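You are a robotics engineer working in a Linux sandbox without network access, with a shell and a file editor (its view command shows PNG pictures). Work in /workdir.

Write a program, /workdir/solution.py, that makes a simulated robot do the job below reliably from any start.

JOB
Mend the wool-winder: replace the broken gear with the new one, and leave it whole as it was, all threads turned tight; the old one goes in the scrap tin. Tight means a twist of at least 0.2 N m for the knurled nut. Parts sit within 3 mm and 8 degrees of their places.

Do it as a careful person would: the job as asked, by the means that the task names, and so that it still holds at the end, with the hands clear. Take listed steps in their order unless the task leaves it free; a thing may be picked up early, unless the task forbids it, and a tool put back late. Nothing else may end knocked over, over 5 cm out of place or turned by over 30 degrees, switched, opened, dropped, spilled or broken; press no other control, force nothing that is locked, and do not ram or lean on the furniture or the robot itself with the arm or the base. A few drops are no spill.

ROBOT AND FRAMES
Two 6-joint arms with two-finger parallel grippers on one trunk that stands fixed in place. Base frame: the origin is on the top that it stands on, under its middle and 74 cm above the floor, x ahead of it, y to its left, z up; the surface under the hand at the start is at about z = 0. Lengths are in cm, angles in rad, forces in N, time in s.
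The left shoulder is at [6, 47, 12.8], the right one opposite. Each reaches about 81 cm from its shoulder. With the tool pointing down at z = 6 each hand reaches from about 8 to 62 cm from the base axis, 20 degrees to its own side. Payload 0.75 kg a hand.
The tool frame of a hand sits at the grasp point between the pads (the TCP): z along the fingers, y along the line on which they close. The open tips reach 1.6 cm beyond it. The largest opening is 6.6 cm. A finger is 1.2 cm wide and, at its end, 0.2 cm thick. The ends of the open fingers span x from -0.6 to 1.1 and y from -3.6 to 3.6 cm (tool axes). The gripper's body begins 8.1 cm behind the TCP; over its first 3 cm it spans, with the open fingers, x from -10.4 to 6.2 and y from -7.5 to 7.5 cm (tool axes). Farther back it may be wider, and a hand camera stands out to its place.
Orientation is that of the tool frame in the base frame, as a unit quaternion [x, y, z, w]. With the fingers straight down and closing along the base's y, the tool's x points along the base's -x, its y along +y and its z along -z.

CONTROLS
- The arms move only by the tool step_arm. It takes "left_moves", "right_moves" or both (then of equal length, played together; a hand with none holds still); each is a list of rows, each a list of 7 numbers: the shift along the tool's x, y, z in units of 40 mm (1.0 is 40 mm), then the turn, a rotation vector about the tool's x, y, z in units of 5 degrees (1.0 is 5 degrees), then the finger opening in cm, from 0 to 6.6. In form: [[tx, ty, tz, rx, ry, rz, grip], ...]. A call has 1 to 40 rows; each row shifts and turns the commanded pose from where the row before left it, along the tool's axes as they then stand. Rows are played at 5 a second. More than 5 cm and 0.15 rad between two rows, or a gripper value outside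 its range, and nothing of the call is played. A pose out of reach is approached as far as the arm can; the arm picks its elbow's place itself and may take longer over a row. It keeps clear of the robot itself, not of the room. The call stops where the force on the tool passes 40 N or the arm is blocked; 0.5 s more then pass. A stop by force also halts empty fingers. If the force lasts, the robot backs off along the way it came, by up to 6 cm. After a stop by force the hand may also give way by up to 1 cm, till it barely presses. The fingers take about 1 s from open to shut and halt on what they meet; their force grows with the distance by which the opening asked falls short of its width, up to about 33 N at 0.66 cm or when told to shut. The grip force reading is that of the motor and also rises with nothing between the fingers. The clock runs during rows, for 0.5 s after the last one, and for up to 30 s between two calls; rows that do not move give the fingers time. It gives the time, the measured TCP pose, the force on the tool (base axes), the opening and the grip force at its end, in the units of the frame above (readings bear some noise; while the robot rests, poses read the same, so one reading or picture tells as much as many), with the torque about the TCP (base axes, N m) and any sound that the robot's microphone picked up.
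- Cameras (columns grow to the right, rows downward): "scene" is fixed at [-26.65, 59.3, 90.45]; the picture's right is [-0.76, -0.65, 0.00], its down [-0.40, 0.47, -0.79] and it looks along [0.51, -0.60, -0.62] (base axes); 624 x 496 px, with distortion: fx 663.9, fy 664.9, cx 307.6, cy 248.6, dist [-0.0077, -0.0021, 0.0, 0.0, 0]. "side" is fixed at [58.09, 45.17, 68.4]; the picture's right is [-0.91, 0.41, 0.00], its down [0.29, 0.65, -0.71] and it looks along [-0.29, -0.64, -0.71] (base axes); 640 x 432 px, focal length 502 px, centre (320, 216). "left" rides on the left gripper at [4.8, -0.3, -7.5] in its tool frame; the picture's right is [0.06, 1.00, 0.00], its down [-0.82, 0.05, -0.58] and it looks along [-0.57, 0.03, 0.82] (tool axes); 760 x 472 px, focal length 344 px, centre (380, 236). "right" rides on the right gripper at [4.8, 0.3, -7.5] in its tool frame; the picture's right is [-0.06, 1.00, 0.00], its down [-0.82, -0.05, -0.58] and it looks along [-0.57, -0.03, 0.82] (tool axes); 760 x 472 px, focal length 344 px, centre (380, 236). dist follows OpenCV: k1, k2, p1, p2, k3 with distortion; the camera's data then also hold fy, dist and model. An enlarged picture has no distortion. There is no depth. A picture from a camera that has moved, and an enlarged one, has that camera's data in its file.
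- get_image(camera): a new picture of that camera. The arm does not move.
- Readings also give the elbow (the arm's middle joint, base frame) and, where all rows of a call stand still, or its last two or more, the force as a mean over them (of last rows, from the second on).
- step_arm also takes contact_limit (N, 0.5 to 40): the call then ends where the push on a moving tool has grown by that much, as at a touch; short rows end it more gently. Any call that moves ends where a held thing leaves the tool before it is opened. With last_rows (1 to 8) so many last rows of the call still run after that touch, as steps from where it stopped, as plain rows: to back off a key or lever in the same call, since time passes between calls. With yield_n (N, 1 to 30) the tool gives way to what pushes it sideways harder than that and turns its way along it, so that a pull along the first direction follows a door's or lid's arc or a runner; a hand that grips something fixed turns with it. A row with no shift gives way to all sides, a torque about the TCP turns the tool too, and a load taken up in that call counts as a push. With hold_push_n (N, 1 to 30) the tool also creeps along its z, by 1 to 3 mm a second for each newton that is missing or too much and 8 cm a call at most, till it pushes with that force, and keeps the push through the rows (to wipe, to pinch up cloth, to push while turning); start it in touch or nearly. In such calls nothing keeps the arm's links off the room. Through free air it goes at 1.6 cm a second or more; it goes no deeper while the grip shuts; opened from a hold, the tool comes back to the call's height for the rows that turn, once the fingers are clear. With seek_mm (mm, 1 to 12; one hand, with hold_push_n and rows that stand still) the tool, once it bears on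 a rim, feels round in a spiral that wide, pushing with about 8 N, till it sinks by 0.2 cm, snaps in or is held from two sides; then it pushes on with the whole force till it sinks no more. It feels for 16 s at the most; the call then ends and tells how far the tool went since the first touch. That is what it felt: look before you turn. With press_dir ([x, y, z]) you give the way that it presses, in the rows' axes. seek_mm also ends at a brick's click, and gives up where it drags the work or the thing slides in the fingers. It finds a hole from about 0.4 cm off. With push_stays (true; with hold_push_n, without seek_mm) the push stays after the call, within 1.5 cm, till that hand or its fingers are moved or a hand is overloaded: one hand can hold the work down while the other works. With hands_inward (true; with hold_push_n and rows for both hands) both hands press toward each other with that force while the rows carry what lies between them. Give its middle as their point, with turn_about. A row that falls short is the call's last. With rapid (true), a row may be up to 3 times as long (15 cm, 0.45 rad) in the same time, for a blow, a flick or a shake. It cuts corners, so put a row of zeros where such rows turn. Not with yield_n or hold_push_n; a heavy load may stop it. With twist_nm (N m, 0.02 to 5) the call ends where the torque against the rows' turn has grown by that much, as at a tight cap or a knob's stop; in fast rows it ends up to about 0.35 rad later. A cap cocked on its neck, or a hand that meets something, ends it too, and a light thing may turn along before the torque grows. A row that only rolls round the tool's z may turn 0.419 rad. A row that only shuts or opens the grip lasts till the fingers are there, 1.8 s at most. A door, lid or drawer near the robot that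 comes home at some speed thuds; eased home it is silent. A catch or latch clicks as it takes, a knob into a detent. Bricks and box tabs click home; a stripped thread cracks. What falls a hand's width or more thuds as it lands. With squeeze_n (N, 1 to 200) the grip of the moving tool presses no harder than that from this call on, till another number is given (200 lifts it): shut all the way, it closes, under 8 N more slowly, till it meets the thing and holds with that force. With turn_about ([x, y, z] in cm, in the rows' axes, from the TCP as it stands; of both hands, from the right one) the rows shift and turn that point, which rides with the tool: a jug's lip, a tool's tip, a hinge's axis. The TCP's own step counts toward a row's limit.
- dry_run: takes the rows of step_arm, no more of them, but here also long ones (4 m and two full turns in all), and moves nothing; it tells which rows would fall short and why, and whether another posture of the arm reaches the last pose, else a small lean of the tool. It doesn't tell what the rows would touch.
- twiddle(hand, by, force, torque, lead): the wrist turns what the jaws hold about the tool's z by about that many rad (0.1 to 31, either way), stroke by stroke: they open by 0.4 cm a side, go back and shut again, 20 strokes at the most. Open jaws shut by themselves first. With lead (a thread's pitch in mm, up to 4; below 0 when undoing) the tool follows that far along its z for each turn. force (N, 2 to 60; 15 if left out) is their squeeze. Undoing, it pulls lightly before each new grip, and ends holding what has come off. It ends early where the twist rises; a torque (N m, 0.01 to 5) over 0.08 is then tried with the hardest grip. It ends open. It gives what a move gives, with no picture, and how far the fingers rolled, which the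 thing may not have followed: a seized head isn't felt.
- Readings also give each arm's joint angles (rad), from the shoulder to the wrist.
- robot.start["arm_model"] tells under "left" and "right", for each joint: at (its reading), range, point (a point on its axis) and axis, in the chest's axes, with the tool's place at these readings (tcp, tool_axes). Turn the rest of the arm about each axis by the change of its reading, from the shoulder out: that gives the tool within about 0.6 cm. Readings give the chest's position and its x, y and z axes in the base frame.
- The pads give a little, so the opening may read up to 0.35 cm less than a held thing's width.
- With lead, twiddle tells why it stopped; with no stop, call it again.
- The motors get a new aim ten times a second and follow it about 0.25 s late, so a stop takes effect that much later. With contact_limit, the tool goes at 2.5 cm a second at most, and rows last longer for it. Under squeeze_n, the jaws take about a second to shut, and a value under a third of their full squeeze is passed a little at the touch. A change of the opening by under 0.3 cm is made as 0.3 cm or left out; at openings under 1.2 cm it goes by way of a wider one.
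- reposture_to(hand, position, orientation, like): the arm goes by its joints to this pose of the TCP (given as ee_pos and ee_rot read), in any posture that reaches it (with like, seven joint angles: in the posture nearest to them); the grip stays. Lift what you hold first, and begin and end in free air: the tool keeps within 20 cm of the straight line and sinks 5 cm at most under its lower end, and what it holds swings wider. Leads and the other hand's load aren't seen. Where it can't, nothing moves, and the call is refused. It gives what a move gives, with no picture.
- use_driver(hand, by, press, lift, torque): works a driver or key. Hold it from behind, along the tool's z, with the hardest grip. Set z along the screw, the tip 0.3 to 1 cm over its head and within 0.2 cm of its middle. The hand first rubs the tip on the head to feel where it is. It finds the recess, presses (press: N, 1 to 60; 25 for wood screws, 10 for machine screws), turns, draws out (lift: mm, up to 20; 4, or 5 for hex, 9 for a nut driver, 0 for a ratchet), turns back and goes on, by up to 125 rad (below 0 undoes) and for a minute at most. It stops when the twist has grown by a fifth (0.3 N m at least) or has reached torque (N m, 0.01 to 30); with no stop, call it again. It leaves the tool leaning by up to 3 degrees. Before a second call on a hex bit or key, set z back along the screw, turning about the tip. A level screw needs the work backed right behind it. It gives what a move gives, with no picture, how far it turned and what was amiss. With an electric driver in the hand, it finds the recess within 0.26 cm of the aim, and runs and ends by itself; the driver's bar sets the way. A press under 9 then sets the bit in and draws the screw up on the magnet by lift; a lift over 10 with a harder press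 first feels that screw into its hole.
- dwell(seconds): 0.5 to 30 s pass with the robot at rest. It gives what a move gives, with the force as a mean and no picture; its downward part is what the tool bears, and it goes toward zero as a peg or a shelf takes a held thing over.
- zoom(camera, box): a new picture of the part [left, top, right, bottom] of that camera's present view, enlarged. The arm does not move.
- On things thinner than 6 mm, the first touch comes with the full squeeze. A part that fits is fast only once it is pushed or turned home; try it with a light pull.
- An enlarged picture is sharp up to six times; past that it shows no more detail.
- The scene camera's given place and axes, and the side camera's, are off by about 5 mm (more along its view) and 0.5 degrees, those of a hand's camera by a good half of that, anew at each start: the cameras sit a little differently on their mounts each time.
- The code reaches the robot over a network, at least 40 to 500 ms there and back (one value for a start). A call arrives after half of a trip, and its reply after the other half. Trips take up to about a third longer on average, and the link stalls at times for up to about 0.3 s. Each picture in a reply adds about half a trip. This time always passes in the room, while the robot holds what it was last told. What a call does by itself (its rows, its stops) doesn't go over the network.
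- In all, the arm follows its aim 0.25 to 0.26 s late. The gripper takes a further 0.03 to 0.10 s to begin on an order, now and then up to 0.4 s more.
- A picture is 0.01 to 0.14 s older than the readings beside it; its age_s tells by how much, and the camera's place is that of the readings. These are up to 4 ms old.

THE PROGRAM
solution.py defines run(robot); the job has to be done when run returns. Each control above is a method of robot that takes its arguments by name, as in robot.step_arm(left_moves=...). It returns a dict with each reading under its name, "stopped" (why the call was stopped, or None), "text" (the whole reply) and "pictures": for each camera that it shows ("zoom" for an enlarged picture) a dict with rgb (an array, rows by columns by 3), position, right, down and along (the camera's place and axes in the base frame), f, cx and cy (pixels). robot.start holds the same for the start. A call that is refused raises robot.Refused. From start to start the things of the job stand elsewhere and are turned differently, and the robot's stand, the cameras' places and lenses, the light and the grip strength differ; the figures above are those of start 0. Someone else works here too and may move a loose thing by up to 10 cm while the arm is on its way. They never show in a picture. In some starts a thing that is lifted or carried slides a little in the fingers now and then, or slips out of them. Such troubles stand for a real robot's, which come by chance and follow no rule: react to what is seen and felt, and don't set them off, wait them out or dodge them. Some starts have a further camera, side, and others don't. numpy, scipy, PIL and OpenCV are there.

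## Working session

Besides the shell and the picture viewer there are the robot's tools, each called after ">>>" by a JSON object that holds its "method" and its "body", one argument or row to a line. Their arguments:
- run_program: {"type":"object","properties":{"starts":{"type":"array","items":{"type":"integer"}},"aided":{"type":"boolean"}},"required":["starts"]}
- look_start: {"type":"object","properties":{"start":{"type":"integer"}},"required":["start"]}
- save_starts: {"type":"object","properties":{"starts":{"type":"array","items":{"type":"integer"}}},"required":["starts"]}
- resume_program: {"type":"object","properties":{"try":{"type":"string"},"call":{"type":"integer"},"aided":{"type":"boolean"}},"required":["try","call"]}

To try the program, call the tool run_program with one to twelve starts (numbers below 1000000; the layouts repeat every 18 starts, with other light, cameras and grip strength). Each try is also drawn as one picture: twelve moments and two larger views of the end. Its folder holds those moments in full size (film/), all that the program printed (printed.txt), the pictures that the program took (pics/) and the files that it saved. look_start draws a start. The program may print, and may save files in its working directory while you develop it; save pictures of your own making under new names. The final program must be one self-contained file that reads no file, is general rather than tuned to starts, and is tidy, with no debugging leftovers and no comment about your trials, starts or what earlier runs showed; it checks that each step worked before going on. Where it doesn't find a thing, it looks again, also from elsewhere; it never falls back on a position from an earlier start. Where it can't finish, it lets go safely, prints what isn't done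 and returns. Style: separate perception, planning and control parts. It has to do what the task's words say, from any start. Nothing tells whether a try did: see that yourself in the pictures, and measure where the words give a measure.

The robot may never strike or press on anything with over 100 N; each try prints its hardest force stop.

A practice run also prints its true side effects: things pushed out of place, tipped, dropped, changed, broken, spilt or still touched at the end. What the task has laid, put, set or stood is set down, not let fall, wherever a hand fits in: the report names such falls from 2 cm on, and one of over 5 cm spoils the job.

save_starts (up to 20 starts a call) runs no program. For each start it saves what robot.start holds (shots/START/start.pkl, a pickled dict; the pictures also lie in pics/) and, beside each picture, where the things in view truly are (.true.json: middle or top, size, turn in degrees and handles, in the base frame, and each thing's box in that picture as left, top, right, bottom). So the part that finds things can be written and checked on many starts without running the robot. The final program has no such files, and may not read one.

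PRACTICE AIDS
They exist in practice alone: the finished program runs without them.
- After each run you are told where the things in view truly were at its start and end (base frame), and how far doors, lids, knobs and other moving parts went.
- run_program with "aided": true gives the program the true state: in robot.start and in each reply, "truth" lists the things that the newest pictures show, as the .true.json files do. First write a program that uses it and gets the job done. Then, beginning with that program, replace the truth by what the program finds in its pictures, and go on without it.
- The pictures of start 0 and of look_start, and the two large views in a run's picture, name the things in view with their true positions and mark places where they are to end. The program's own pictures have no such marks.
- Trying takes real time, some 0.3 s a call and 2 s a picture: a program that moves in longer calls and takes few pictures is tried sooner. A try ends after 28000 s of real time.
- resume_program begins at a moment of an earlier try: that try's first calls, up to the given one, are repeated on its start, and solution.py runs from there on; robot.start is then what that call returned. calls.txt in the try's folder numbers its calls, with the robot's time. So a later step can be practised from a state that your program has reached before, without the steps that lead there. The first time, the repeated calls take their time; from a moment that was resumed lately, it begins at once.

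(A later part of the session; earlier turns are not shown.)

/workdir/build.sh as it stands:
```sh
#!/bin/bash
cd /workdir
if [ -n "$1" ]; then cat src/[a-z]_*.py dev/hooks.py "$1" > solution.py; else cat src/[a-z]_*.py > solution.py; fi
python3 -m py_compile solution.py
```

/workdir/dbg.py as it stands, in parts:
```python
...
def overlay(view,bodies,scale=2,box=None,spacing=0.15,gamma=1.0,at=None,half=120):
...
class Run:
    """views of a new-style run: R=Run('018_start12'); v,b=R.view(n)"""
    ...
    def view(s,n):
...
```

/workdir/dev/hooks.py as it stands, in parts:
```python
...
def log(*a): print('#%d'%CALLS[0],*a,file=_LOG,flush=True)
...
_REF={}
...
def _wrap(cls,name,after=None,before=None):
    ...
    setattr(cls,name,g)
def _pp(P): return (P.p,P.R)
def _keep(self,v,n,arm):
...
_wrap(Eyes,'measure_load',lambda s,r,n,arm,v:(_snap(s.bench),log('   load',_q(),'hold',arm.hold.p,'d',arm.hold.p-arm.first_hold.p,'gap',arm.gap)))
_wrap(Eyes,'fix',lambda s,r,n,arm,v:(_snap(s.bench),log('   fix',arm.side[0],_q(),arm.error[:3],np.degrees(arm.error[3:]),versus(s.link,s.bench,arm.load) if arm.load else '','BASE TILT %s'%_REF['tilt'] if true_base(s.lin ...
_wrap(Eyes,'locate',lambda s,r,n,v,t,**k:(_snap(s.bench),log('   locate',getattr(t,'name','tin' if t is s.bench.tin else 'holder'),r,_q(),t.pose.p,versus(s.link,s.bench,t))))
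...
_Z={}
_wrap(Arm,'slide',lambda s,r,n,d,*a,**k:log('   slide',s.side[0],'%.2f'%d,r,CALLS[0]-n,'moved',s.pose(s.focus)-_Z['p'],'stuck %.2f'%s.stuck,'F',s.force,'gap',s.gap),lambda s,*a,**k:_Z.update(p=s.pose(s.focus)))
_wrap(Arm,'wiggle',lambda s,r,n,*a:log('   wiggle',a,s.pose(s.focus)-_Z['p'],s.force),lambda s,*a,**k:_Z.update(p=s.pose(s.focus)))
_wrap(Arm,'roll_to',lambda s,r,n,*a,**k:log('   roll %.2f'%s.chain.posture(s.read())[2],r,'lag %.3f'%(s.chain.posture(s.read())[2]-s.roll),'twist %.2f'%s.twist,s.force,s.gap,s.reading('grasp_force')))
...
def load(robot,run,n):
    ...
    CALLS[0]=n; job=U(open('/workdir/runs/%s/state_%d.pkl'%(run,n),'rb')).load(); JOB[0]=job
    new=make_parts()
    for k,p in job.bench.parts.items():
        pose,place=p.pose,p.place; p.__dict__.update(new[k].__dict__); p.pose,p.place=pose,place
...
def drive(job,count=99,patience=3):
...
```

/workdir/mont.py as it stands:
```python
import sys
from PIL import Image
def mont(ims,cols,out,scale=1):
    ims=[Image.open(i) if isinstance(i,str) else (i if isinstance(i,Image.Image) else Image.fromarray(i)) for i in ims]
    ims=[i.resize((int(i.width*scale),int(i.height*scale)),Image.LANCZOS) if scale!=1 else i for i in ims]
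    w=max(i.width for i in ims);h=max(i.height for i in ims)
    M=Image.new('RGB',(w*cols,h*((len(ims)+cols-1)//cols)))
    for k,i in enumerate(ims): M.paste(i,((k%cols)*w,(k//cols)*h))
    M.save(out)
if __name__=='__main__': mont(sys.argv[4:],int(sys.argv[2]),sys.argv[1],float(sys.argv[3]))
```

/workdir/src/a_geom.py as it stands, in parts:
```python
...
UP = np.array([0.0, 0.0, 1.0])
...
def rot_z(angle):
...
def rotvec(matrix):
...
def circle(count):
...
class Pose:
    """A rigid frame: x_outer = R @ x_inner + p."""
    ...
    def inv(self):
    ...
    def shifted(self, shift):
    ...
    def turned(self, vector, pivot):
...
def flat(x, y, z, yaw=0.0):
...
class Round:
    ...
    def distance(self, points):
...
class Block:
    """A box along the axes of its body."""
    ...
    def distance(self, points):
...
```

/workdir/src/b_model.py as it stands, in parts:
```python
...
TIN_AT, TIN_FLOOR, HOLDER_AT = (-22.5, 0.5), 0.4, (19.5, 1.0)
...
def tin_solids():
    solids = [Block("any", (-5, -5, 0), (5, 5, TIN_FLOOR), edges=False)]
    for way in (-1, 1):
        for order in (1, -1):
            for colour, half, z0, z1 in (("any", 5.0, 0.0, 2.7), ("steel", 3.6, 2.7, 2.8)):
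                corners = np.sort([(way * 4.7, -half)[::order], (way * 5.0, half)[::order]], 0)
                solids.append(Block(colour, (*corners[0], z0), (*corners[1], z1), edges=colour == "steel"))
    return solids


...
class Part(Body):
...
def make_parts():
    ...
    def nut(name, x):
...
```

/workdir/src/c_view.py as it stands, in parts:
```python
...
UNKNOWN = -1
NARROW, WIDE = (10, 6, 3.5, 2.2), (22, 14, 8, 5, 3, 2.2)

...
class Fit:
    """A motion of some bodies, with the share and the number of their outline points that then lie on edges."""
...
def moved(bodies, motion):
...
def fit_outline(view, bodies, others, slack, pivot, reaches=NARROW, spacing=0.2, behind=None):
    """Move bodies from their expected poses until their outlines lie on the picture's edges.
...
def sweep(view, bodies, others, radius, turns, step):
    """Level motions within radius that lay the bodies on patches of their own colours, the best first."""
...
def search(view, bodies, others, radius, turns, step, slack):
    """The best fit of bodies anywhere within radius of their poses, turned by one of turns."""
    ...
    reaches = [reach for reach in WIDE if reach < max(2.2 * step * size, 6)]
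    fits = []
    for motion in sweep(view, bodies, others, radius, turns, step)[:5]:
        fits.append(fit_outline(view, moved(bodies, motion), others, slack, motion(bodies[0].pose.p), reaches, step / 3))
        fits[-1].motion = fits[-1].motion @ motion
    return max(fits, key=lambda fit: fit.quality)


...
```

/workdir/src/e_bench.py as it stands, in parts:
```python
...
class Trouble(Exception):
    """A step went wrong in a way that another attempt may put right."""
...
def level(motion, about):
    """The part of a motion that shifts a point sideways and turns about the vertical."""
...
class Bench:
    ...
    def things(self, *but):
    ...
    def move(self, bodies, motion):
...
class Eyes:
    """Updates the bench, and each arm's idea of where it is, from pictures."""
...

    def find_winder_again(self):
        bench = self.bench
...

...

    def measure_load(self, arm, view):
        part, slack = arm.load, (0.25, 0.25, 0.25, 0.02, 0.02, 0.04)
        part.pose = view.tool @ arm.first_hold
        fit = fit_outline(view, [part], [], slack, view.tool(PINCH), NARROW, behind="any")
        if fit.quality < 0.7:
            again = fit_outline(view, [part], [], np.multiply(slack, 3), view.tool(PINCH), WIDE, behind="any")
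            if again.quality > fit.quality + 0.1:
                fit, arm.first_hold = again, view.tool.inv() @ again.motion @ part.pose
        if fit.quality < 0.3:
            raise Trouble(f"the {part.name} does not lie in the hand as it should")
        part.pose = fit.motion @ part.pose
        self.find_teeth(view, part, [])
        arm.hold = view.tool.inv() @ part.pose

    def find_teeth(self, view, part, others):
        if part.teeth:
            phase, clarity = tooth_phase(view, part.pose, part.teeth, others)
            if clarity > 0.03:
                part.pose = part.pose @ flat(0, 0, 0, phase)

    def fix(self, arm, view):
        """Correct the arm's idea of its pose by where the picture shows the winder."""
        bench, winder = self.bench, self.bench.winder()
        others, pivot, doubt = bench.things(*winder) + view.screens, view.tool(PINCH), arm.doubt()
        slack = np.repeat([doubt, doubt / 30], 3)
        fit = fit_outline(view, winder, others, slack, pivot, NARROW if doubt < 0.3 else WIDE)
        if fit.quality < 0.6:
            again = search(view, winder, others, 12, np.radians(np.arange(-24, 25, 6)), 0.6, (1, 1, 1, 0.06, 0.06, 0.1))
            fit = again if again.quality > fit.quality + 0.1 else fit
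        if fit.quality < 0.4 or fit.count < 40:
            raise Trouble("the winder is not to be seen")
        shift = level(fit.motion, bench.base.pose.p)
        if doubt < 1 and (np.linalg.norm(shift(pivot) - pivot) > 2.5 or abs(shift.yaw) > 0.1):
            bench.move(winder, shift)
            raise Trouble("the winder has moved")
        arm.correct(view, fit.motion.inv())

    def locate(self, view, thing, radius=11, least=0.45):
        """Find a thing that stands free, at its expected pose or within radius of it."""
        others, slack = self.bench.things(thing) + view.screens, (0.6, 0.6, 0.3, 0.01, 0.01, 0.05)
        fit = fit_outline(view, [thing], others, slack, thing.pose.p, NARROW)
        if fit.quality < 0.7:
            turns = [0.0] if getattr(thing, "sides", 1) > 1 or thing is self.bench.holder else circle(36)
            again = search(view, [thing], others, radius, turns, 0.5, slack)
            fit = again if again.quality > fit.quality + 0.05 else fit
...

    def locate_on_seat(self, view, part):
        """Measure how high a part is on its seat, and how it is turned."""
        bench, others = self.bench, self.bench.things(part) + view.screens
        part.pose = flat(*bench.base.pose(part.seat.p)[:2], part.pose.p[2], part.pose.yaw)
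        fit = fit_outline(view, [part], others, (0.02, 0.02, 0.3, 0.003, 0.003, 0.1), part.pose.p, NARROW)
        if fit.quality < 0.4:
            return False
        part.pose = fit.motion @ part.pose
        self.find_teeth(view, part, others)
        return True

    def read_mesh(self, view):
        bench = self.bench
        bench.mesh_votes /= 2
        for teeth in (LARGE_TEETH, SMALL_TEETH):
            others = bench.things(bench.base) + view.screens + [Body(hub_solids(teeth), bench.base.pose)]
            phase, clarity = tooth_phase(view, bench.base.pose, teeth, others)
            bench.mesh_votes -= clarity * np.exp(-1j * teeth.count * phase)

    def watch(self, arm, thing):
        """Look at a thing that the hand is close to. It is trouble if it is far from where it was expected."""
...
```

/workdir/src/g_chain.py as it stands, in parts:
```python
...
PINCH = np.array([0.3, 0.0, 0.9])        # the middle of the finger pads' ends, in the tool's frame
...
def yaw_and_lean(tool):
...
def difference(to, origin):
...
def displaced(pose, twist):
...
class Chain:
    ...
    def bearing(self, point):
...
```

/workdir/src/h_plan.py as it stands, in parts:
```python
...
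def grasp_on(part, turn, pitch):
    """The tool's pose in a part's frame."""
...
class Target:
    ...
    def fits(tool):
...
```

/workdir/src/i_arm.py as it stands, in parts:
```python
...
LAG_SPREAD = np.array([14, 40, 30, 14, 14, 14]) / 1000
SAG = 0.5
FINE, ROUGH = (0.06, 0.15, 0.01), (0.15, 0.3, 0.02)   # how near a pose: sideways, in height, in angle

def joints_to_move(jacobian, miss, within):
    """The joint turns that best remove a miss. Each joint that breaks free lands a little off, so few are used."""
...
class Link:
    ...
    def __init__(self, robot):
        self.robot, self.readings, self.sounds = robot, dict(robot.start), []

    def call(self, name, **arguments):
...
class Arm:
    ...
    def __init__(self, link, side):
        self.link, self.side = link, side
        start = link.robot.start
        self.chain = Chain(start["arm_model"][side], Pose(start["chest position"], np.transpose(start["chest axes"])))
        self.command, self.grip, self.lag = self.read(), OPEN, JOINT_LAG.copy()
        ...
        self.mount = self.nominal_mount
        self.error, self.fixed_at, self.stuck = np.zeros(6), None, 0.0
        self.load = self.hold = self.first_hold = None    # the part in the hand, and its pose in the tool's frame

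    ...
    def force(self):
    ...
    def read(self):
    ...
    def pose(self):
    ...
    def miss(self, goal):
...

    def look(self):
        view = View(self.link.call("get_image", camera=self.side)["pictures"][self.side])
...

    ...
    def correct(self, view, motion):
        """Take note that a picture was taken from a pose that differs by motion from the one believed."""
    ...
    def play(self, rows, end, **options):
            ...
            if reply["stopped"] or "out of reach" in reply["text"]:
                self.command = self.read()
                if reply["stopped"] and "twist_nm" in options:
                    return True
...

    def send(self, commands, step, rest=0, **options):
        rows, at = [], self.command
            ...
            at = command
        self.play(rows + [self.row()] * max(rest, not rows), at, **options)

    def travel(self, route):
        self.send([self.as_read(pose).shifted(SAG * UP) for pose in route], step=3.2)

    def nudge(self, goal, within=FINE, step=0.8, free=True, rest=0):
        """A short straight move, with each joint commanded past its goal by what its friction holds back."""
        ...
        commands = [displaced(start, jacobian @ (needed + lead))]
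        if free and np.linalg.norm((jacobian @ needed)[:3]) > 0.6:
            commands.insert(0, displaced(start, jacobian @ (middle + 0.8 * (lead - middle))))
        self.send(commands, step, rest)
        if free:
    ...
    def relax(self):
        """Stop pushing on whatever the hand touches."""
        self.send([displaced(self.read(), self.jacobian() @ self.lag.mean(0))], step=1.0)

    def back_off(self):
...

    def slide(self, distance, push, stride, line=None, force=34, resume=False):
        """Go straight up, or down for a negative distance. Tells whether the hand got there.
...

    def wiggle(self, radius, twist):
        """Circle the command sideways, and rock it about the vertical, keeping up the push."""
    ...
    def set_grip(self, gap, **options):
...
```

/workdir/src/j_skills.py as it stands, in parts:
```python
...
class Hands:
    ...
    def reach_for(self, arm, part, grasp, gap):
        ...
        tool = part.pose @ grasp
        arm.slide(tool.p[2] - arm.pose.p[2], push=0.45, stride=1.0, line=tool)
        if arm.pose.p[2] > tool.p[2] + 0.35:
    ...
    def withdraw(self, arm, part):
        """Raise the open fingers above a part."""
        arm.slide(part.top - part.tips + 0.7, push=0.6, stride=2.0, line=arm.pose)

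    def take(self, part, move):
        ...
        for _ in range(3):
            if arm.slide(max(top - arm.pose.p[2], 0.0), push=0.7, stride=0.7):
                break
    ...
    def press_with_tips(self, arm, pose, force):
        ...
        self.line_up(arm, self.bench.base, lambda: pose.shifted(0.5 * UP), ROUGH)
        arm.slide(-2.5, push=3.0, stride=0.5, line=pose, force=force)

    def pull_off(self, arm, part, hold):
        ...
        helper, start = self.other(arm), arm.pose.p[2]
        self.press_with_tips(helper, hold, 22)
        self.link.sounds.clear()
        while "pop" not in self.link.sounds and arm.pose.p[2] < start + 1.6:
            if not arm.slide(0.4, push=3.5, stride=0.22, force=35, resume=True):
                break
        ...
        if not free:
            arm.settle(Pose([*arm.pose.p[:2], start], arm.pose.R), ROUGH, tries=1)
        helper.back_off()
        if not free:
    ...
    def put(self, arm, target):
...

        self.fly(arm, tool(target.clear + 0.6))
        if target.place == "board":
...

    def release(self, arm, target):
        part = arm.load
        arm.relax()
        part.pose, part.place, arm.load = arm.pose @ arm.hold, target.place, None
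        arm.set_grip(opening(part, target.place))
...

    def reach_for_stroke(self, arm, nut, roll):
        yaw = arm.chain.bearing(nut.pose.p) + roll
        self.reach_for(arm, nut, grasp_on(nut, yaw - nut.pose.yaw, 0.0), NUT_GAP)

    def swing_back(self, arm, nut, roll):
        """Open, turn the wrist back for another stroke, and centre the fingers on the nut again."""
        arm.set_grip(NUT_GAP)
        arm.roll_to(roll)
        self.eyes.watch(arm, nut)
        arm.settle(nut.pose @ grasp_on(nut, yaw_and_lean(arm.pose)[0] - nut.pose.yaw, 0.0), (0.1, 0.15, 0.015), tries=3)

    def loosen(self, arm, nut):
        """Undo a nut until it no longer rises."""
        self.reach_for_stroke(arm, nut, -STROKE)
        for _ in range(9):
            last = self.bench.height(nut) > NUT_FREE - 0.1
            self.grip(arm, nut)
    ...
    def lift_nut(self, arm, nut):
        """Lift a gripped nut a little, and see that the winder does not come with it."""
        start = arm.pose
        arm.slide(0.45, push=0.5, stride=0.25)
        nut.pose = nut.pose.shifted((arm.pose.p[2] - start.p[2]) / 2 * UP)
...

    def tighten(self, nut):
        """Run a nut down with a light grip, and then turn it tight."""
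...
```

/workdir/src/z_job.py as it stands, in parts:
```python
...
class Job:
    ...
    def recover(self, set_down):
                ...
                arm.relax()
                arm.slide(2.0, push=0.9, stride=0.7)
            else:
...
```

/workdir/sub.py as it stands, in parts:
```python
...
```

View /workdir/v/a.png

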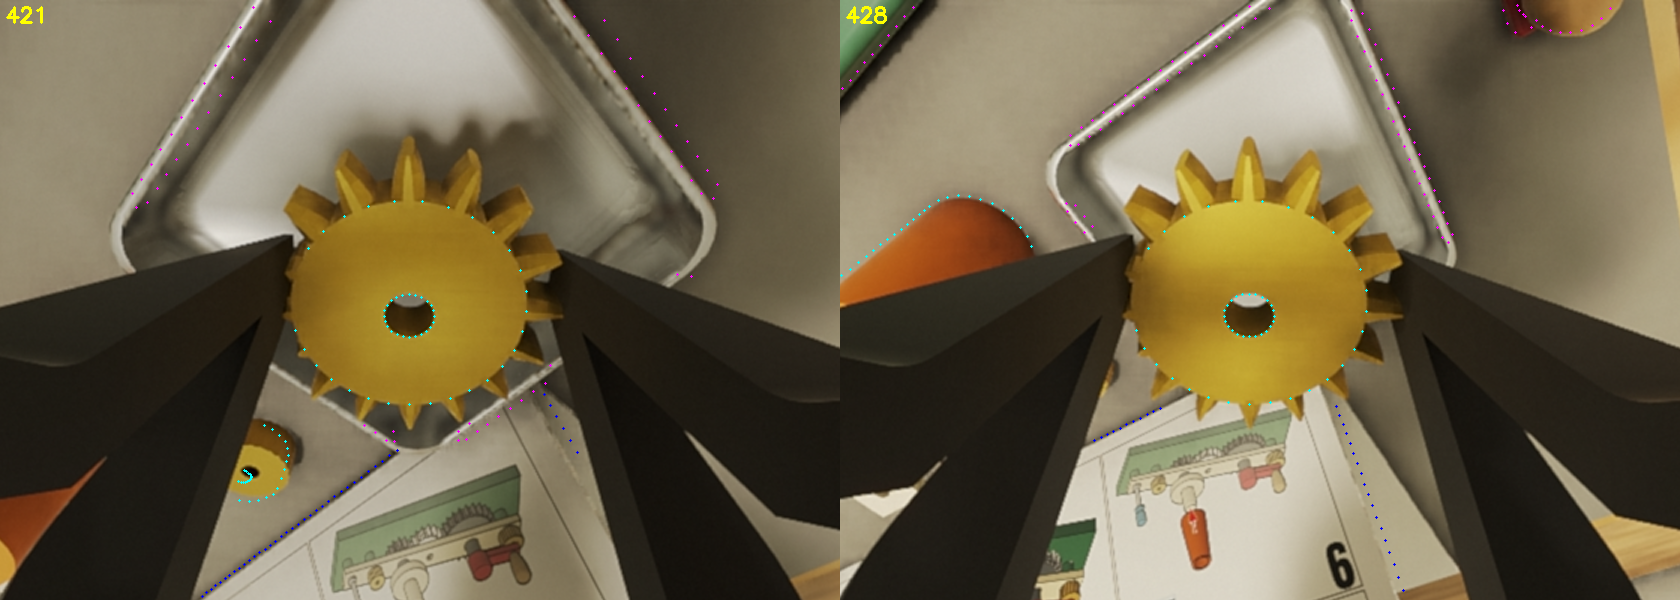

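```bash
cd /workdir
python3 - <<'E'
exec(open('/workdir/sub.py').read())
f='src/i_arm.py'
sub(f,"SAG = 0.5\n","JOINT_STIFFNESS = np.array([170, 265, 230, 60, 60, 16])     # N m / rad\nSAG = 0.5\n")
sub(f,"        self.robot, self.readings, self.sounds = robot, dict(robot.start), []\n","        self.robot, self.readings, self.sounds, self.arms = robot, dict(robot.start), [], []\n")
sub(f,"        self.link, self.side = link, side\n","        self.link, self.side = link, side\n        link.arms.append(self)\n")
sub(f,"self.error, self.fixed_at, self.stuck = np.zeros(6), None, 0.0","self.error, self.fixed_at = np.zeros(6), None\n        self.push, self.strain = 0.0, np.zeros(6)         # the force that it is told to push with, and the joints' share")
sub(f,"""                self.command = self.read()
                if reply""","""                for arm in self.link.arms if reply["stopped"] else [self]:
                    arm.command, arm.push, arm.strain = arm.read(), 0.0, np.zeros(6)
                if reply""")
sub(f,"""    def travel(self, route):
""","""    def travel(self, route):
        self.push, self.strain = 0.0, np.zeros(6)
""")
s=open('/workdir/'+f).read()
a=s.index("    def nudge("); b=s.index("        if free and np.linalg")
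s=s[:a]+'''    def nudge(self, goal, within=FINE, step=0.8, free=True, push=0.0):
        """A short straight move, with each joint commanded past its goal by what its friction holds back.

        For a push, upwards or else downwards, the joints are also strained so that no sideways force comes with it.
        """
        start, jacobian = self.read(), self.jacobian()
        at_focus = jacobian + np.r_[np.cross(jacobian[3:].T, start.R @ self.focus).T, np.zeros((3, 6))]
        needed = joints_to_move(at_focus, self.miss(goal), within)
        ahead, middle = np.linalg.solve(jacobian, difference(self.command, start)) - self.strain, self.lag.mean(0)
        still = middle + 0.6 * (np.clip(ahead, *self.lag) - middle)
        lead = np.where(needed == 0, still, np.where(needed > 0, self.lag[1], self.lag[0]))
        self.push, self.strain = abs(push), push * at_focus[2] / 100 / JOINT_STIFFNESS
        commands = [displaced(start, jacobian @ (needed + lead + self.strain))]
'''+s[b:]
s=s.replace("self.send(commands, step, rest)","self.send(commands, step)")
s=s.replace("def send(self, commands, step, rest=0, **options):","def send(self, commands, step):").replace("self.play(rows + [self.row()] * max(rest, not rows), at, **options)","self.play(rows or [self.row()], at)")
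s=s.replace('''        """Stop pushing on whatever the hand touches."""
''','''        """Stop pushing on whatever the hand touches."""
        self.push, self.strain = 0.0, np.zeros(6)
''')
a=s.index("    def slide("); b=s.index("    def wiggle(")
s=s[:a]+'''    def slide(self, distance, stride, force=4, line=None, resume=False):
        """Go straight up, or down for a negative distance. Tells whether the hand got there.

        While it is free it keeps to line. Where it is held back it gives way sideways and pushes, up to force.
        """
        way, push, R = np.sign(distance), self.push * resume, (line or self.pose).R
        end = self.pose(self.focus)[2] + distance
        for _ in range(40):
            at = self.pose(self.focus)
            lead = min(way * (end - at[2]), 0.2 if push else stride)
            if way * (end - at[2]) < 0.1:
                return True
            aim = np.array([*(line(self.focus) if line and not push else at)[:2], at[2] + way * lead])
            self.nudge(Pose(aim - R @ self.focus, R), (0.06, 0.08, 0.012), free=False, push=way * push)
            gain = way * (self.pose(self.focus)[2] - at[2])
            if gain > max(0.35 * lead, 0.15):
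                push = max(push - 10 * max(gain - 0.2, 0), 0.0)
            elif push >= force or np.linalg.norm(self.force) > 34:
                break
            else:
                push = min(push + 4, force)
        return False

'''+s[b:]
open('/workdir/'+f,'w').write(s)

f='src/b_model.py'
sub(f,"""Block("any", (-5, -5, 0), (5, 5, TIN_FLOOR), edges=False)""","""Block(None, (-5, -5, 0), (5, 5, TIN_FLOOR))""")
sub(f,"""(("any", 5.0, 0.0, 2.7), ("steel", 3.6, 2.7, 2.8))""","""((None, 5.0, 0.0, 2.7), ("steel", 3.9, 2.7, 2.8))""")
sub(f,"""(*corners[1], z1), edges=colour == "steel"))""","""(*corners[1], z1)))""")

f='src/e_bench.py'
s=open('/workdir/'+f).read()
a=s.index("    def measure_load("); b=s.index("    def find_teeth(")
s=s[:a]+'''    def measure_load(self, arm, view):
        """See how a part lies in the fingers. It may have slid in them, or have pivoted between their tips."""
        part, in_tool = arm.load, copy.copy(view)
        in_tool.camera = arm.mount

        def fit_from(hold, slack, reaches):
            fit = fit_outline(in_tool, [part.at(hold)], [], slack, PINCH, reaches, behind="any")
            return fit.quality, fit.motion @ hold

        quality, hold = fit_from(arm.first_hold, (0.25, 0.25, 0.25, 0.015, 0.03, 0.04), NARROW)
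        for tilt, drop in ((0, 0), (0.1, 0), (-0.1, 0), (0, 0.7), (0.25, 0), (-0.25, 0), (0.45, 0), (-0.45, 0)):
            if quality > 0.75:
                break
            guess = arm.first_hold.turned([0, tilt, 0], PINCH).shifted([0, 0, drop])
            again = fit_from(guess, (0.5, 0.3, 0.6, 0.03, 0.08, 0.1), WIDE)
            if again[0] > quality + 0.08:
                quality, hold = again
        if quality < 0.3:
            raise Trouble(f"the {part.name} does not lie in the hand as it should")
        if np.linalg.norm(hold.p - arm.first_hold.p) > 0.4:
            arm.first_hold = hold
        part.pose = view.tool @ hold
        self.find_teeth(view, part, [])
        arm.hold = view.tool.inv() @ part.pose

'''+s[b:]
a=s.index("    def fix("); b=s.index("    def locate(")
s=s[:a]+'''    def fix(self, arm, view):
        """Correct the arm's idea of its pose by where the picture shows the winder, unless that has slid."""
        bench, winder = self.bench, self.bench.winder()
        others, pivot, doubt = bench.things(*winder) + view.screens, view.tool(PINCH), arm.doubt()
        slack = np.repeat([doubt, doubt / 30], 3)
        fit = fit_outline(view, winder, others, slack, pivot, NARROW if doubt < 0.3 else WIDE)
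        if fit.share < 0.85:
            again = fit_outline(view, winder, others, np.maximum(slack, (1, 1, 0.4, 0.015, 0.015, 0.06)), pivot, WIDEST)
            fit = again if again.quality > fit.quality + 0.03 else fit
        if fit.share < 0.7:
            again = search(view, winder, others, 12, np.radians(np.arange(-24, 25, 6)), 0.6, (1, 1, 1, 0.06, 0.06, 0.1))
            fit = again if again.quality > fit.quality + 0.05 else fit
        if fit.quality < 0.4 or fit.count < 40:
            raise Trouble("the winder is not to be seen")
        shift = level(fit.motion, pivot)
        slid = max(np.linalg.norm(shift(pivot) - pivot), 20 * abs(shift.yaw))
        if slid < 0.2 + 1.5 * doubt:
            return arm.correct(view, fit.motion.inv())
        bench.move(winder, shift)
        arm.correct(view, shift @ fit.motion.inv())
        if slid > 3:
            raise Trouble("the winder has moved")

'''+s[b:]
open('/workdir/'+f,'w').write(s)
sub('src/c_view.py',"NARROW, WIDE = (10, 6, 3.5, 2.2), (22, 14, 8, 5, 3, 2.2)","NARROW, WIDE, WIDEST = (10, 6, 3.5, 2.2), (22, 14, 8, 5, 3, 2.2), (36, 26, 18, 12, 8, 5, 3, 2.2)")
E
cat > q.py <<'E'
exec(open('dbg.py').read())
class A: pass
def arm_of(v,b):
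    a=A(); a.mount=Pose(*v.d['mount']); a.load=v.load; a.first_hold=v.d['first_hold'] and Pose(*v.d['first_hold']); return a
R=Run('019_start3'); E=Eyes(None,[],None)
for n in (421,428,430,434):
    v,b=R.view(n); E.bench=b; v.screens=[v.load]; p0=b.tin.pose
    for sh in ([0,0,0],[.6,.5,0],[-2,3,0]):
        b.tin.pose=p0.shifted(sh); f=fit_outline(v,[b.tin],b.things(b.tin)+v.screens,(.6,.6,.3,.01,.01,.05),b.tin.pose.p,NARROW); ok=E.locate(v,b.tin); f2=fit_outline(v,[b.tin],b.things(b.tin)+v.screens,(.6,.6,.3,.01,.01,.05),b.tin.pose.p,NARROW)
        print(n,'%.2f/%d'%(f.share,f.count),ok,'%.2f/%d'%(f2.share,f2.count),b.tin.pose.p,np.degrees(b.tin.pose.yaw))
R=Run('019_start4'); fh=Pose(*R.D[64]['first_hold']); ims=[]
for n in (64,68,71,74,87,93):
    v,b=R.view(n); a=arm_of(v,b); a.first_hold=fh; t=time.time(); E.measure_load(a,v); print(n,a.hold.p,'%.1fs'%(time.time()-t)); ims.append(overlay(v,[a.load],3,at=a.load.pose([0,0,4]),half=70,spacing=.25))
R=Run('019_start9')
for n in (335,342,356):
    v,b=R.view(n); w=b.winder(); v.camera=Pose(*v.d['before'])@Pose(*v.d['mount'])
    f=fit_outline(v,w,b.things(*w),(1,1,.4,.015,.015,.06),v.tool(PINCH),WIDEST); print(n,f.share,f.count,f.motion(v.tool.p)-v.tool.p,np.degrees(rotvec(f.motion.R)))
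mont(ims,6,'v/a.png',.6)
E
python3 q.py
```

```text
421 0.85/73 True 0.86/74 [41.47 23.87  0.73] -89.64303007632084
421 0.31/25 True 0.67/66 [42.47 23.87  0.76] -179.19638580070432
421 0.16/7 True 0.66/64 [42.46 23.87  0.76] -89.2069638678089
428 1.00/78 True 1.00/78 [41.37 23.83  0.75] -88.95628835832173
428 0.74/59 True 0.97/34 [42.64 23.83  0.94] -89.06230699989375
428 0.10/5 True 0.92/34 [42.5  23.83  0.95] -179.04536529570012
430 0.96/50 True 0.96/50 [41.49 23.88  0.68] -89.5361826711624
430 0.29/20 True 0.54/43 [42.49 23.86  0.81] -89.2003579656819
430 0.24/11 True 0.53/43 [42.5  23.86  0.81] 0.8054424368767894
434 0.84/81 True 0.86/83 [41.43 23.87  0.78] -89.31391445349058
434 0.43/44 False 0.43/44 [41.98 24.34  0.85] -89.2628742634601
434 0.08/3 False 0.08/3 [39.38 26.84  0.85] -89.2628742634601
64 [0.35 0.14 8.5 ] 0.0s
68 [0.83 0.15 8.38] 0.0s
71 [1.33 0.19 8.33] 0.1s
74 [1.53 0.02 8.26] 0.2s
87 [1.9  0.02 8.22] 0.2s
93 [2.4  0.02 7.97] 0.1s
335 0.7516129032258064 233 [0.45 0.2  0.  ] [-0.46  0.91 -0.93]
342 0.7476635514018691 240 [ 0.11 -0.03 -0.01] [-0.01  1.23 -0.79]
356 0.7259036144578314 241 [0.09 0.03 0.02] [-0.06  0.92 -0.46]
```

View /workdir/v/a.png

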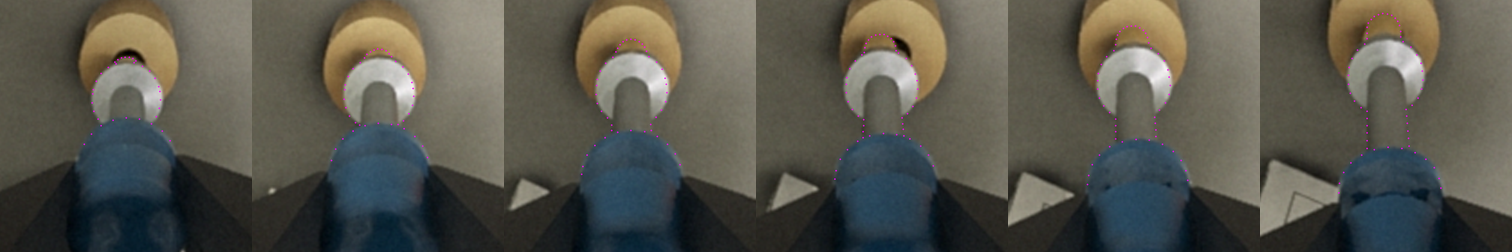

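```bash
cd /workdir && cat > q.py <<'E'
exec(open('dbg.py').read())
R=Run('019_start9'); ims=[]
for n in (328,342):
    v,b=R.view(n); w=b.winder(); v.camera=Pose(*v.d['before'])@Pose(*v.d['mount'])
    f=fit_outline(v,w,b.things(*w),(1,1,.4,.015,.015,.06),v.tool(PINCH),WIDEST); b.move(w,f.motion); print(f.share)
    ims.append(overlay(v,b.winder(),2,box=[180,0,600,340],spacing=.2))
    print([(t['name'],t['centre'],t['yaw'],t['tilt']) for t in v.d['truth'] if 'centre' in t])
mont(ims,2,'v/a.png',1)
E
python3 q.py
```

```text
0.9719887955182073Traceback (most recent call last):
  File "/workdir/q.py", line 7, in <module>
    print([(t['name'],t['centre'],t['yaw'],t['tilt']) for t in v.d['truth'] if 'centre' in t])
                                  ~^^^^^^^
KeyError: 'yaw'
```

View /workdir/v/a.png

```text
The path /workdir/v/a.png does not exist. Please provide a valid path.
```

```bash
cd /workdir && sed -i "s/t\['yaw'\],t\['tilt'\]/t.get('yaw'),t.get('tilt')/" q.py && python3 q.py
```

```text
0.9719887955182073
[('winder base', [28.9, -0.5, 3.5], -80.0, 0), ('large gear', [27.7, 6.6, 5.3], -79.0, 0), ('small gear', [29.4, -3.6, 5.3], -80.0, 0), ('new gear', [26.5, -22.8, 1.5], 27.0, 0), ('bridge plate', [28.9, -0.6, 4.6], -80.0, 0), ('yarn guide', [44.8, -27.2, 5.6], -152.0, 0), ('winding cone', [36.7, -22.6, 4.4], -138.0, 0), ('knurled nut', [35.9, 15.2, 1.6], -4.0, 0), ('knurled nut', [30.2, -8.4, 5.6], -80.0, 0), ('push-on crank', [35.0, 22.8, 2.7], 102.0, 0), ('push-on turntable', [26.8, 20.8, 2.9], 133.0, 0), ('broken gear', [28.8, 0.6, 3.3], -69.0, 0), ('winder board', [44.8, -7.2, 1.7], -93.0, 0), ('small t-shirt', [31.1, 43.9, 3.2], None, None), ('scrap tin', [46.3, 15.3, 2.3], -93.0, 0)]
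0.7476635514018691
[('winder base', [29.3, -0.3, 3.5], -81.0, 0), ('large gear', [28.3, 6.8, 5.3], -80.0, 0), ('small gear', [29.8, -3.4, 5.3], -81.0, 0), ('new gear', [26.5, -22.8, 1.5], 27.0, 0), ('bridge plate', [29.4, -0.4, 4.6], -81.0, 0), ('yarn guide', [44.8, -27.2, 5.6], -152.0, 0), ('winding cone', [36.7, -22.6, 4.4], -138.0, 0), ('knurled nut', [35.9, 15.2, 1.6], -4.0, 0), ('knurled nut', [30.5, -8.3, 5.8], 171.0, 0), ('push-on crank', [35.0, 22.8, 2.7], 102.0, 0), ('push-on turntable', [26.8, 20.8, 2.9], 133.0, 0), ('broken gear', [29.2, 0.8, 3.3], -70.0, 0), ('winder board', [44.8, -7.2, 1.7], -93.0, 0), ('small t-shirt', [31.1, 43.9, 3.2], None, None), ('scrap tin', [46.3, 15.3, 2.3], -93.0, 0)]
```

View /workdir/v/a.png

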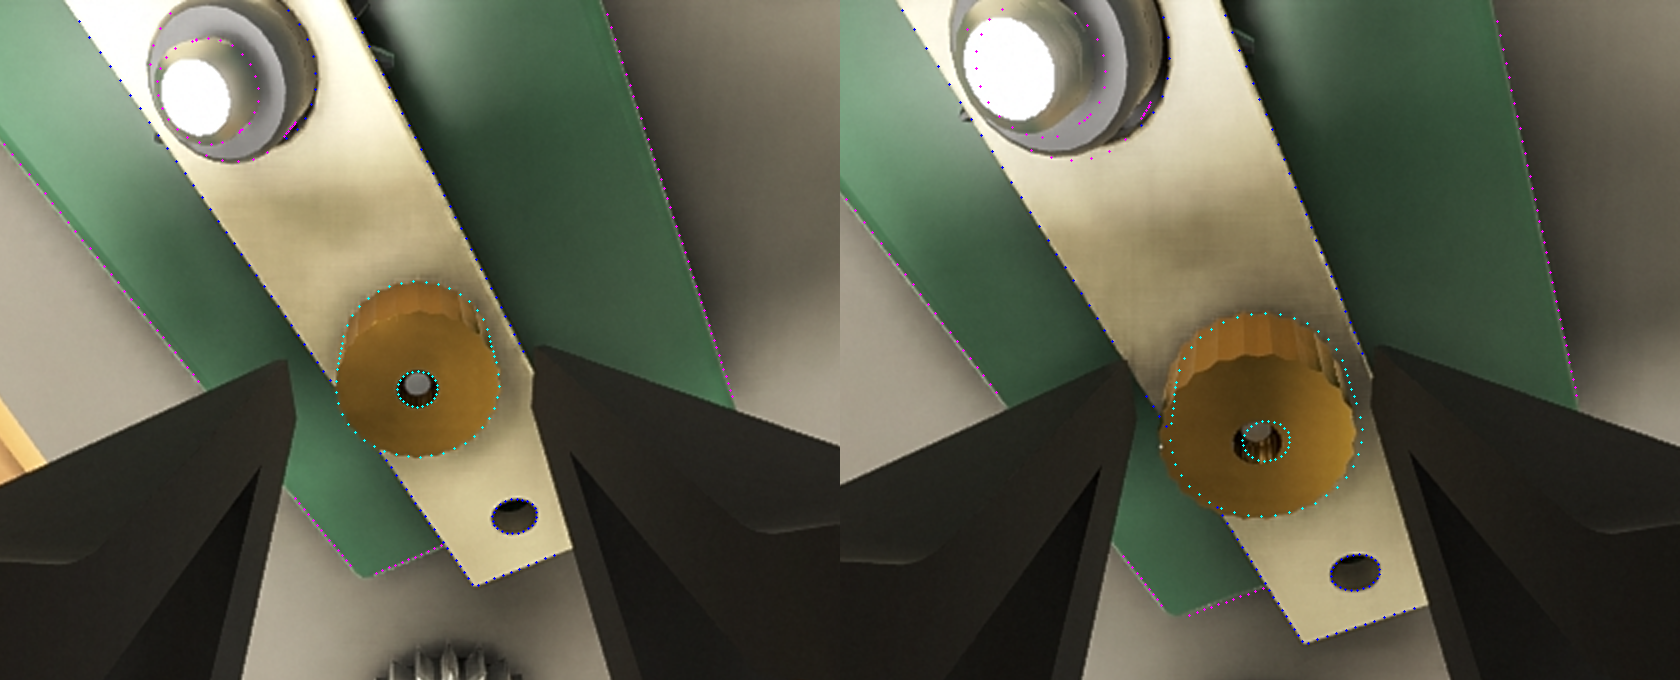

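```bash
cd /workdir && python3 - <<'E'
exec(open('/workdir/sub.py').read())
sub('src/i_arm.py',"push = min(push + 4, force)","push = min(push + (4 if push else 1.5), force)")
f='src/e_bench.py'
sub(f,"""        if slid < 0.2 + 1.5 * doubt:
            return arm.correct(view, fit.motion.inv())
        bench.move(winder, shift)
        arm.correct(view, shift @ fit.motion.inv())
        if slid > 3:
            raise Trouble("the winder has moved")
""","""        if slid < 0.2 + 1.5 * doubt:
            shift, slid = Pose(), 0.0
        bench.move(winder, shift)
        arm.correct(view, shift @ fit.motion.inv())
        if slid > 3:
            raise Trouble("the winder has moved")
        if bench.parts["bridge"].place == "seat":
            self.allow_for_play(arm, view)

    def allow_for_play(self, arm, view):
        \"\"\"The bridge may sit a little off its middle, so the rest of the winder and the bridge are fitted apart.\"\"\"
        bench, bridge, pivot = self.bench, self.bench.parts["bridge"], view.tool(PINCH)
        rest = [body for body in bench.winder() if body is not bridge]
        fit = fit_outline(view, rest, bench.things(*rest) + view.screens, (0.08, 0.08, 0.04, 0.002, 0.002, 0.005), pivot,
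                          NARROW[1:])
        if fit.quality > 0.5:
            arm.correct(view, fit.motion.inv())
        centred = bridge.at(bench.base.pose @ bridge.seat.shifted(bench.height(bridge) * UP))
        fit = fit_outline(view, [centred], bench.things(bridge) + view.screens, (0.08, 0.08, 0.01, 0.001, 0.001, 0.005),
                          centred.pose.p, NARROW[1:])
        if fit.quality > 0.7:
            bridge.pose = level(fit.motion, centred.pose.p) @ centred.pose
""")
s=open('/workdir/'+f).read()
a=s.index("    def locate_on_seat("); b=s.index("    def read_mesh(")
s=s[:a]+'''    def locate_on_seat(self, view, part):
        """Measure how high a part is on its seat, and how it is turned."""
        bench, others, best = self.bench, self.bench.things(part) + view.screens, Fit()
        for height in (bench.height(part), 0.0, 0.6, 1.2, 2.0):
            guess = part.at(flat(*bench.base.pose(part.seat.p + height * UP), part.pose.yaw))
            fit = fit_outline(view, [guess], others, (0.03, 0.03, 0.3, 0.003, 0.003, 0.1), guess.pose.p, NARROW)
            if fit.quality > best.quality + 0.05:
                best, pose = fit, fit.motion @ guess.pose
            if best.quality > 0.7:
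                break
        if best.quality < 0.4:
            return False
        part.pose = pose
        self.find_teeth(view, part, others)
        return True

'''+s[b:]
a=s.index("    def find_winder_again("); b=s.index("    def look(")
s=s[:a]+s[b:]
open('/workdir/'+f,'w').write(s)

sub('src/c_view.py',"""    fits = []
    for motion in sweep(view, bodies, others, radius, turns, step)[:5]:
        fits.append(fit_outline(view, moved(bodies, motion), others, slack, motion(bodies[0].pose.p), reaches, step / 3))
        fits[-1].motion = fits[-1].motion @ motion
    return max(fits, key=lambda fit: fit.quality)
""","""
    def fit_from(motion):
        fit = fit_outline(view, moved(bodies, motion), others, slack, motion(bodies[0].pose.p), reaches, step / 3)
        return Fit(fit.motion @ motion, fit.share, fit.count)

    best = max(map(fit_from, sweep(view, bodies, others, radius, turns, step)[:5]), key=lambda fit: fit.quality)
    around = [best.motion.shifted(2 * step * rot_z(angle)[:, 0]) for angle in circle(6)] * int(0.2 < best.quality < 0.85)
    return max([best, *map(fit_from, around)], key=lambda fit: fit.quality)
""")

f='src/j_skills.py'
sub(f,"arm.slide(tool.p[2] - arm.pose.p[2], push=0.45, stride=1.0, line=tool)","arm.slide(tool.p[2] - arm.pose.p[2], stride=0.9, line=tool)")
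sub(f,"arm.slide(part.top - part.tips + 0.7, push=0.6, stride=2.0, line=arm.pose)","arm.slide(part.top - part.tips + 0.7, stride=2.0, force=8, line=arm.pose)")
sub(f,"0.0), push=0.7, stride=0.7):","0.0), stride=0.7, force=8):")
sub(f,"arm.slide(-2.5, push=3.0, stride=0.5, line=pose, force=force)","arm.slide(-2.5, stride=0.4, force=force, line=pose)")
sub(f,"self.press_with_tips(helper, hold, 22)","self.press_with_tips(helper, hold, 20)")
sub(f,"arm.slide(0.4, push=3.5, stride=0.22, force=35, resume=True)","arm.slide(0.4, stride=0.2, force=30, resume=True)")
sub(f,"""            arm.settle(Pose([*arm.pose.p[:2], start], arm.pose.R), ROUGH, tries=1)
""","""            arm.relax()
""")
s=open('/workdir/'+f).read()
a=s.index("        self.fly(arm, tool(target.clear + 0.6))"); b=s.index("    def release(")
s=s[:a]+'''        if target.place == "tin":
            self.fly(arm, tool(9.0))
            self.eyes.watch(arm, target.anchor)
        self.fly(arm, tool(target.clear + 0.6))
        if target.entry:
            if target.clear > target.entry:
                self.line_up(arm, target.anchor, lambda: tool(target.clear + 0.5), ROUGH)
            self.insert(arm, target, tool)
        else:
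            self.eyes.look(arm)
            arm.settle(tool(target.clear + 0.3), ROUGH, tries=3)
            arm.slide(tool(-1.2).p[2] - arm.pose.p[2], stride=0.4, line=tool(0.0))
            if self.height(arm, target) > 1.0:
                raise Trouble(f"something is in the way of the {part.name}")
        self.release(arm, target)

    def height(self, arm, target):
        return (arm.pose @ arm.hold).p[2] - target.pose.p[2]

    def insert(self, arm, target, tool):
        """Lower a part onto its pin or into its hole; where it catches, lift it and try a little to the side."""
        over = target.entry + 0.25
        for aside in FEEL:
            self.line_up(arm, target.anchor, lambda: tool(over, aside), EXACT)
            arm.slide(target.entry - 0.5 - self.height(arm, target), stride=0.4)
            self.eyes.watch(arm, target.anchor)
            if self.height(arm, target) < target.entry - 0.22 and self.bring_home(arm, target):
                return
            arm.slide(over + 0.2 - self.height(arm, target), stride=0.5, force=8)
        raise Trouble(f"the {arm.load.name} does not go in")

    def bring_home(self, arm, target):
        """Push a part that has entered all the way down, shaking it where it sticks."""
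        part = arm.load
        for shake in (0.0, 0.3, 0.5, 0.7):
            if shake:
                arm.wiggle(shake, 0.1 if part.teeth else 0.02)
            arm.slide(-self.height(arm, target) - 0.8, stride=0.4, force=30 if part.fit == "push" else 4 + 8 * shake,
                      resume=shake > 0)
            self.eyes.watch(arm, target.anchor)
            if self.height(arm, target) < 0.2:
                return True
        return False

'''+s[b:]
a=s.index("    def reach_for_stroke("); b=s.index("    def loosen(")
s=s[:a]+'''    def reach_for_stroke(self, arm, nut, roll):
        yaw = arm.chain.bearing(nut.pose.p) + roll
        self.reach_for(arm, nut, grasp_on(nut, yaw - nut.pose.yaw, 0.0), NUT_GAP)
        self.centre_on(arm, nut)

    def swing_back(self, arm, nut, roll):
        arm.set_grip(NUT_GAP)
        arm.roll_to(roll)
        self.centre_on(arm, nut)

    def centre_on(self, arm, nut):
        """Bring the wrist's axis onto that of the nut, so that a stroke does not drag the winder."""
        self.eyes.watch(arm, nut)
        arm.settle(nut.pose @ grasp_on(nut, yaw_and_lean(arm.pose)[0] - nut.pose.yaw, 0.0), (0.08, 0.15, 0.015), tries=4)

'''+s[b:]
a=s.index("        start = arm.pose\n        arm.slide(0.45"); b=s.index("    def tighten(")
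s=s[:a]+'''        start, seated = arm.pose, nut.pose
        arm.slide(0.5, stride=0.25)
        nut.pose = seated.shifted(arm.pose.p - start.p)
        self.eyes.watch(arm, self.bench.base)
        if arm.pose.p[2] < start.p[2] + 0.22:
            nut.pose = seated
            raise Trouble(f"the {nut.name} is still on its thread")

'''+s[b:]
open('/workdir/'+f,'w').write(s)
sub('src/i_arm.py',"FINE, ROUGH = (0.06, 0.15, 0.01), (0.15, 0.3, 0.02)   # how near a pose: sideways, in height, in angle","EXACT, FINE, ROUGH = (0.04, 0.1, 0.01), (0.06, 0.15, 0.01), (0.15, 0.3, 0.02)   # sideways, in height, in angle")
sub('src/z_job.py',"arm.slide(2.0, push=0.9, stride=0.7)","arm.slide(2.0, stride=0.7, force=8)")
f='dev/hooks.py'
sub(f,"'stuck %.2f'%s.stuck","'push %.0f'%s.push")
sub(f,"    new=make_parts()\n","    new=make_parts(); link.arms=list(job.arms)\n    for a in job.arms: a.__dict__.setdefault('push',0.); a.__dict__.setdefault('strain',np.zeros(6))\n")
sub(f,"_wrap(Arm,'wiggle'","_wrap(Arm,'nudge',lambda s,r,n,*a,**k:abs(k.get('push',0))>4 and log('      push',s.side[0],k['push'],s.pose(s.focus)-_Z['q'],s.force),lambda s,*a,**k:_Z.update(q=s.pose(s.focus)))\n_wrap(Arm,'wiggle'")
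sub(f,"'BASE TILT %s'","'base %s %.1f'%(s.bench.base.pose.p[:2],np.degrees(s.bench.base.pose.yaw)) if _moved(s.bench) else '','BASE TILT %s'")
sub(f,"def _pp(P)","def _moved(b):\n    k=tuple(b.base.pose.p); r=_REF.get('b')!=k; _REF['b']=k; return r\ndef _pp(P)")
E
cat > q.py <<'E'
exec(open('dbg.py').read())
class A:
    def doubt(s): return .15
    def correct(s,view,m): view.camera,view.tool=m@view.camera,m@view.tool
R=Run('019_start9'); E=Eyes(None,[],None); ims=[]
v,b=R.view(328); E.bench=b; err=Pose()
for n in (328,335,342,348,356):
    v,_=R.view(n); t=time.time(); E.fix(A(),v); p=b.parts["guide's nut"]; ok=E.locate_on_seat(v,p); w=b.winder()
    f=fit_outline(v,w,b.things(*w),[.01]*3+[.0001]*3,v.tool(PINCH),(3,)); print(n,'%.2f'%f.share,ok,'%.2f'%b.height(p),b.base.pose.p,(b.base.pose.inv()@b.parts['bridge'].pose).p,np.degrees((b.base.pose.inv()@b.parts['bridge'].pose).yaw),'%.1fs'%(time.time()-t))
E
python3 q.py
cat > dev/t.py <<'E'
def run(robot): drive(load(robot,'019_start3',401) if robot.start['time']>1 else Job(robot),patience=3)
E
./build.sh dev/t.py
```

```text
328 0.96 True 0.03 [29.91 -2.69 -0.  ] [0.12 0.   4.2 ] -0.040441134223277386 0.2s
335 0.91 True 0.06 [29.91 -2.69 -0.  ] [0.13 0.11 4.2 ] -0.17211017101397577 0.3s
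342 0.88 True 0.08 [29.91 -2.69 -0.  ] [0.1 0.1 4.2] -0.06731574282801514 0.2s
348 0.87 True 0.14 [29.91 -2.69 -0.  ] [0.08 0.09 4.2 ] -0.030128969515054994 0.3s
356 0.87 True 0.22 [29.91 -2.69 -0.  ] [0.08 0.08 4.2 ] -0.029040217054931823 0.3s
```

>>> {"method": "resume_program", "body": {
  "try": "019_start3",
  "call": 401,
  "aided": true
}}

```text
start 3: the program ran to its end; ended at 923 s after 473 calls; force stops 1, the hardest at 42 N; side effects: winder bridge is still touched; picture: runs/020_start3/film.png
truly, at the start (base frame, cm): winder base middle [26.2, 18.7, 3.5], turned -85.0 degrees; large gear middle [25.6, 25.7, 5.3], turned -85.0 degrees; small gear middle [26.4, 15.5, 5.3], turned -85.0 degrees; new gear middle [31.6, -12.0, 1.5], turned -142.0 degrees; bridge plate middle [26.2, 18.6, 4.6], turned -85.0 degrees; yarn guide middle [27.2, 6.4, 7.3], turned -85.0 degrees; winding cone middle [26.4, 15.5, 11.2], turned -85.0 degrees; knurled nut middle [25.2, 30.6, 5.6], turned -85.0 degrees; knurled nut middle [26.9, 10.6, 5.6], turned -85.0 degrees; push-on crank middle [25.4, 27.7, 8.5], turned -85.0 degrees; push-on turntable middle [26.4, 15.5, 8.7], turned -85.0 degrees; broken gear middle [26.2, 19.7, 3.3], turned -74.0 degrees; scrap tin top [41.3, 23.3, 1.3], turned -89.0 degrees; salon towel middle [29.1, -52.4, 3.1], its own corners [[24.0, -41.5, 0.3], [31.6, -53.4, 0.3], [25.6, -62.9, 0.3], [33.1, -44.4, 1.2]], 18% lying open; scrap tin middle [41.3, 23.3, 2.3], turned -89.0 degrees; small t-shirt middle [31.1, 53.9, 3.2], its own corners (two of the hem, then the upper outer ends) [[23.2, 53.5, 0.1], [30.4, 54.3, 0.1], [36.0, 44.1, 0.1], [25.6, 61.6, 0.1]], the middle of its top edge [39.5, 51.7, 0.5], 20%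 lying open
truly, at the end (base frame, cm): winder base middle [26.2, 18.5, 3.5], turned -85.0 degrees; large gear middle [25.6, 25.6, 5.3], turned -91.0 degrees; small gear middle [26.5, 15.3, 5.3], turned -87.0 degrees; new gear middle [26.1, 19.6, 3.3], turned -160.0 degrees; bridge plate middle [25.8, 17.8, 7.4], turned -85.0 degrees; yarn guide middle [42.3, -19.2, 5.6], turned -149.0 degrees; winding cone middle [37.7, 12.9, 4.4], turned -45.0 degrees; knurled nut middle [43.6, 12.9, 1.6], turned -132.0 degrees; knurled nut middle [19.9, -6.6, 1.6], turned -66.0 degrees; push-on crank middle [38.0, 33.0, 2.7], turned -179.0 degrees; push-on turntable middle [23.1, -18.7, 2.9], turned -179.0 degrees; broken gear middle [41.6, 23.1, 1.9], turned -22.0 degrees; scrap tin top [41.4, 23.2, 1.3], turned -89.0 degrees; scrap tin middle [41.4, 23.2, 2.3], turned -89.0 degrees; salon towel middle [29.1, -52.4, 3.1], its own corners [[24.0, -41.5, 0.3], [31.6, -53.4, 0.3], [25.6, -62.9, 0.3], [33.1, -44.4, 1.2]], 18% lying open; winder board middle [41.1, 0.7, 1.7], turned -89.0 degrees
Trouble: the bridge does not go in.
Trouble: stopped in row 4 (left hand): the force on the tool passed its limit at 42 N (the readings are from after the stop); the commanded pose is now the measured one.
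Trouble: there is no room for the bridge.
Trouble: the bridge does not go in.
ended at [('bridge', 'seat')] KeyboardInterrupt()
calls 874 recoveries 4
```

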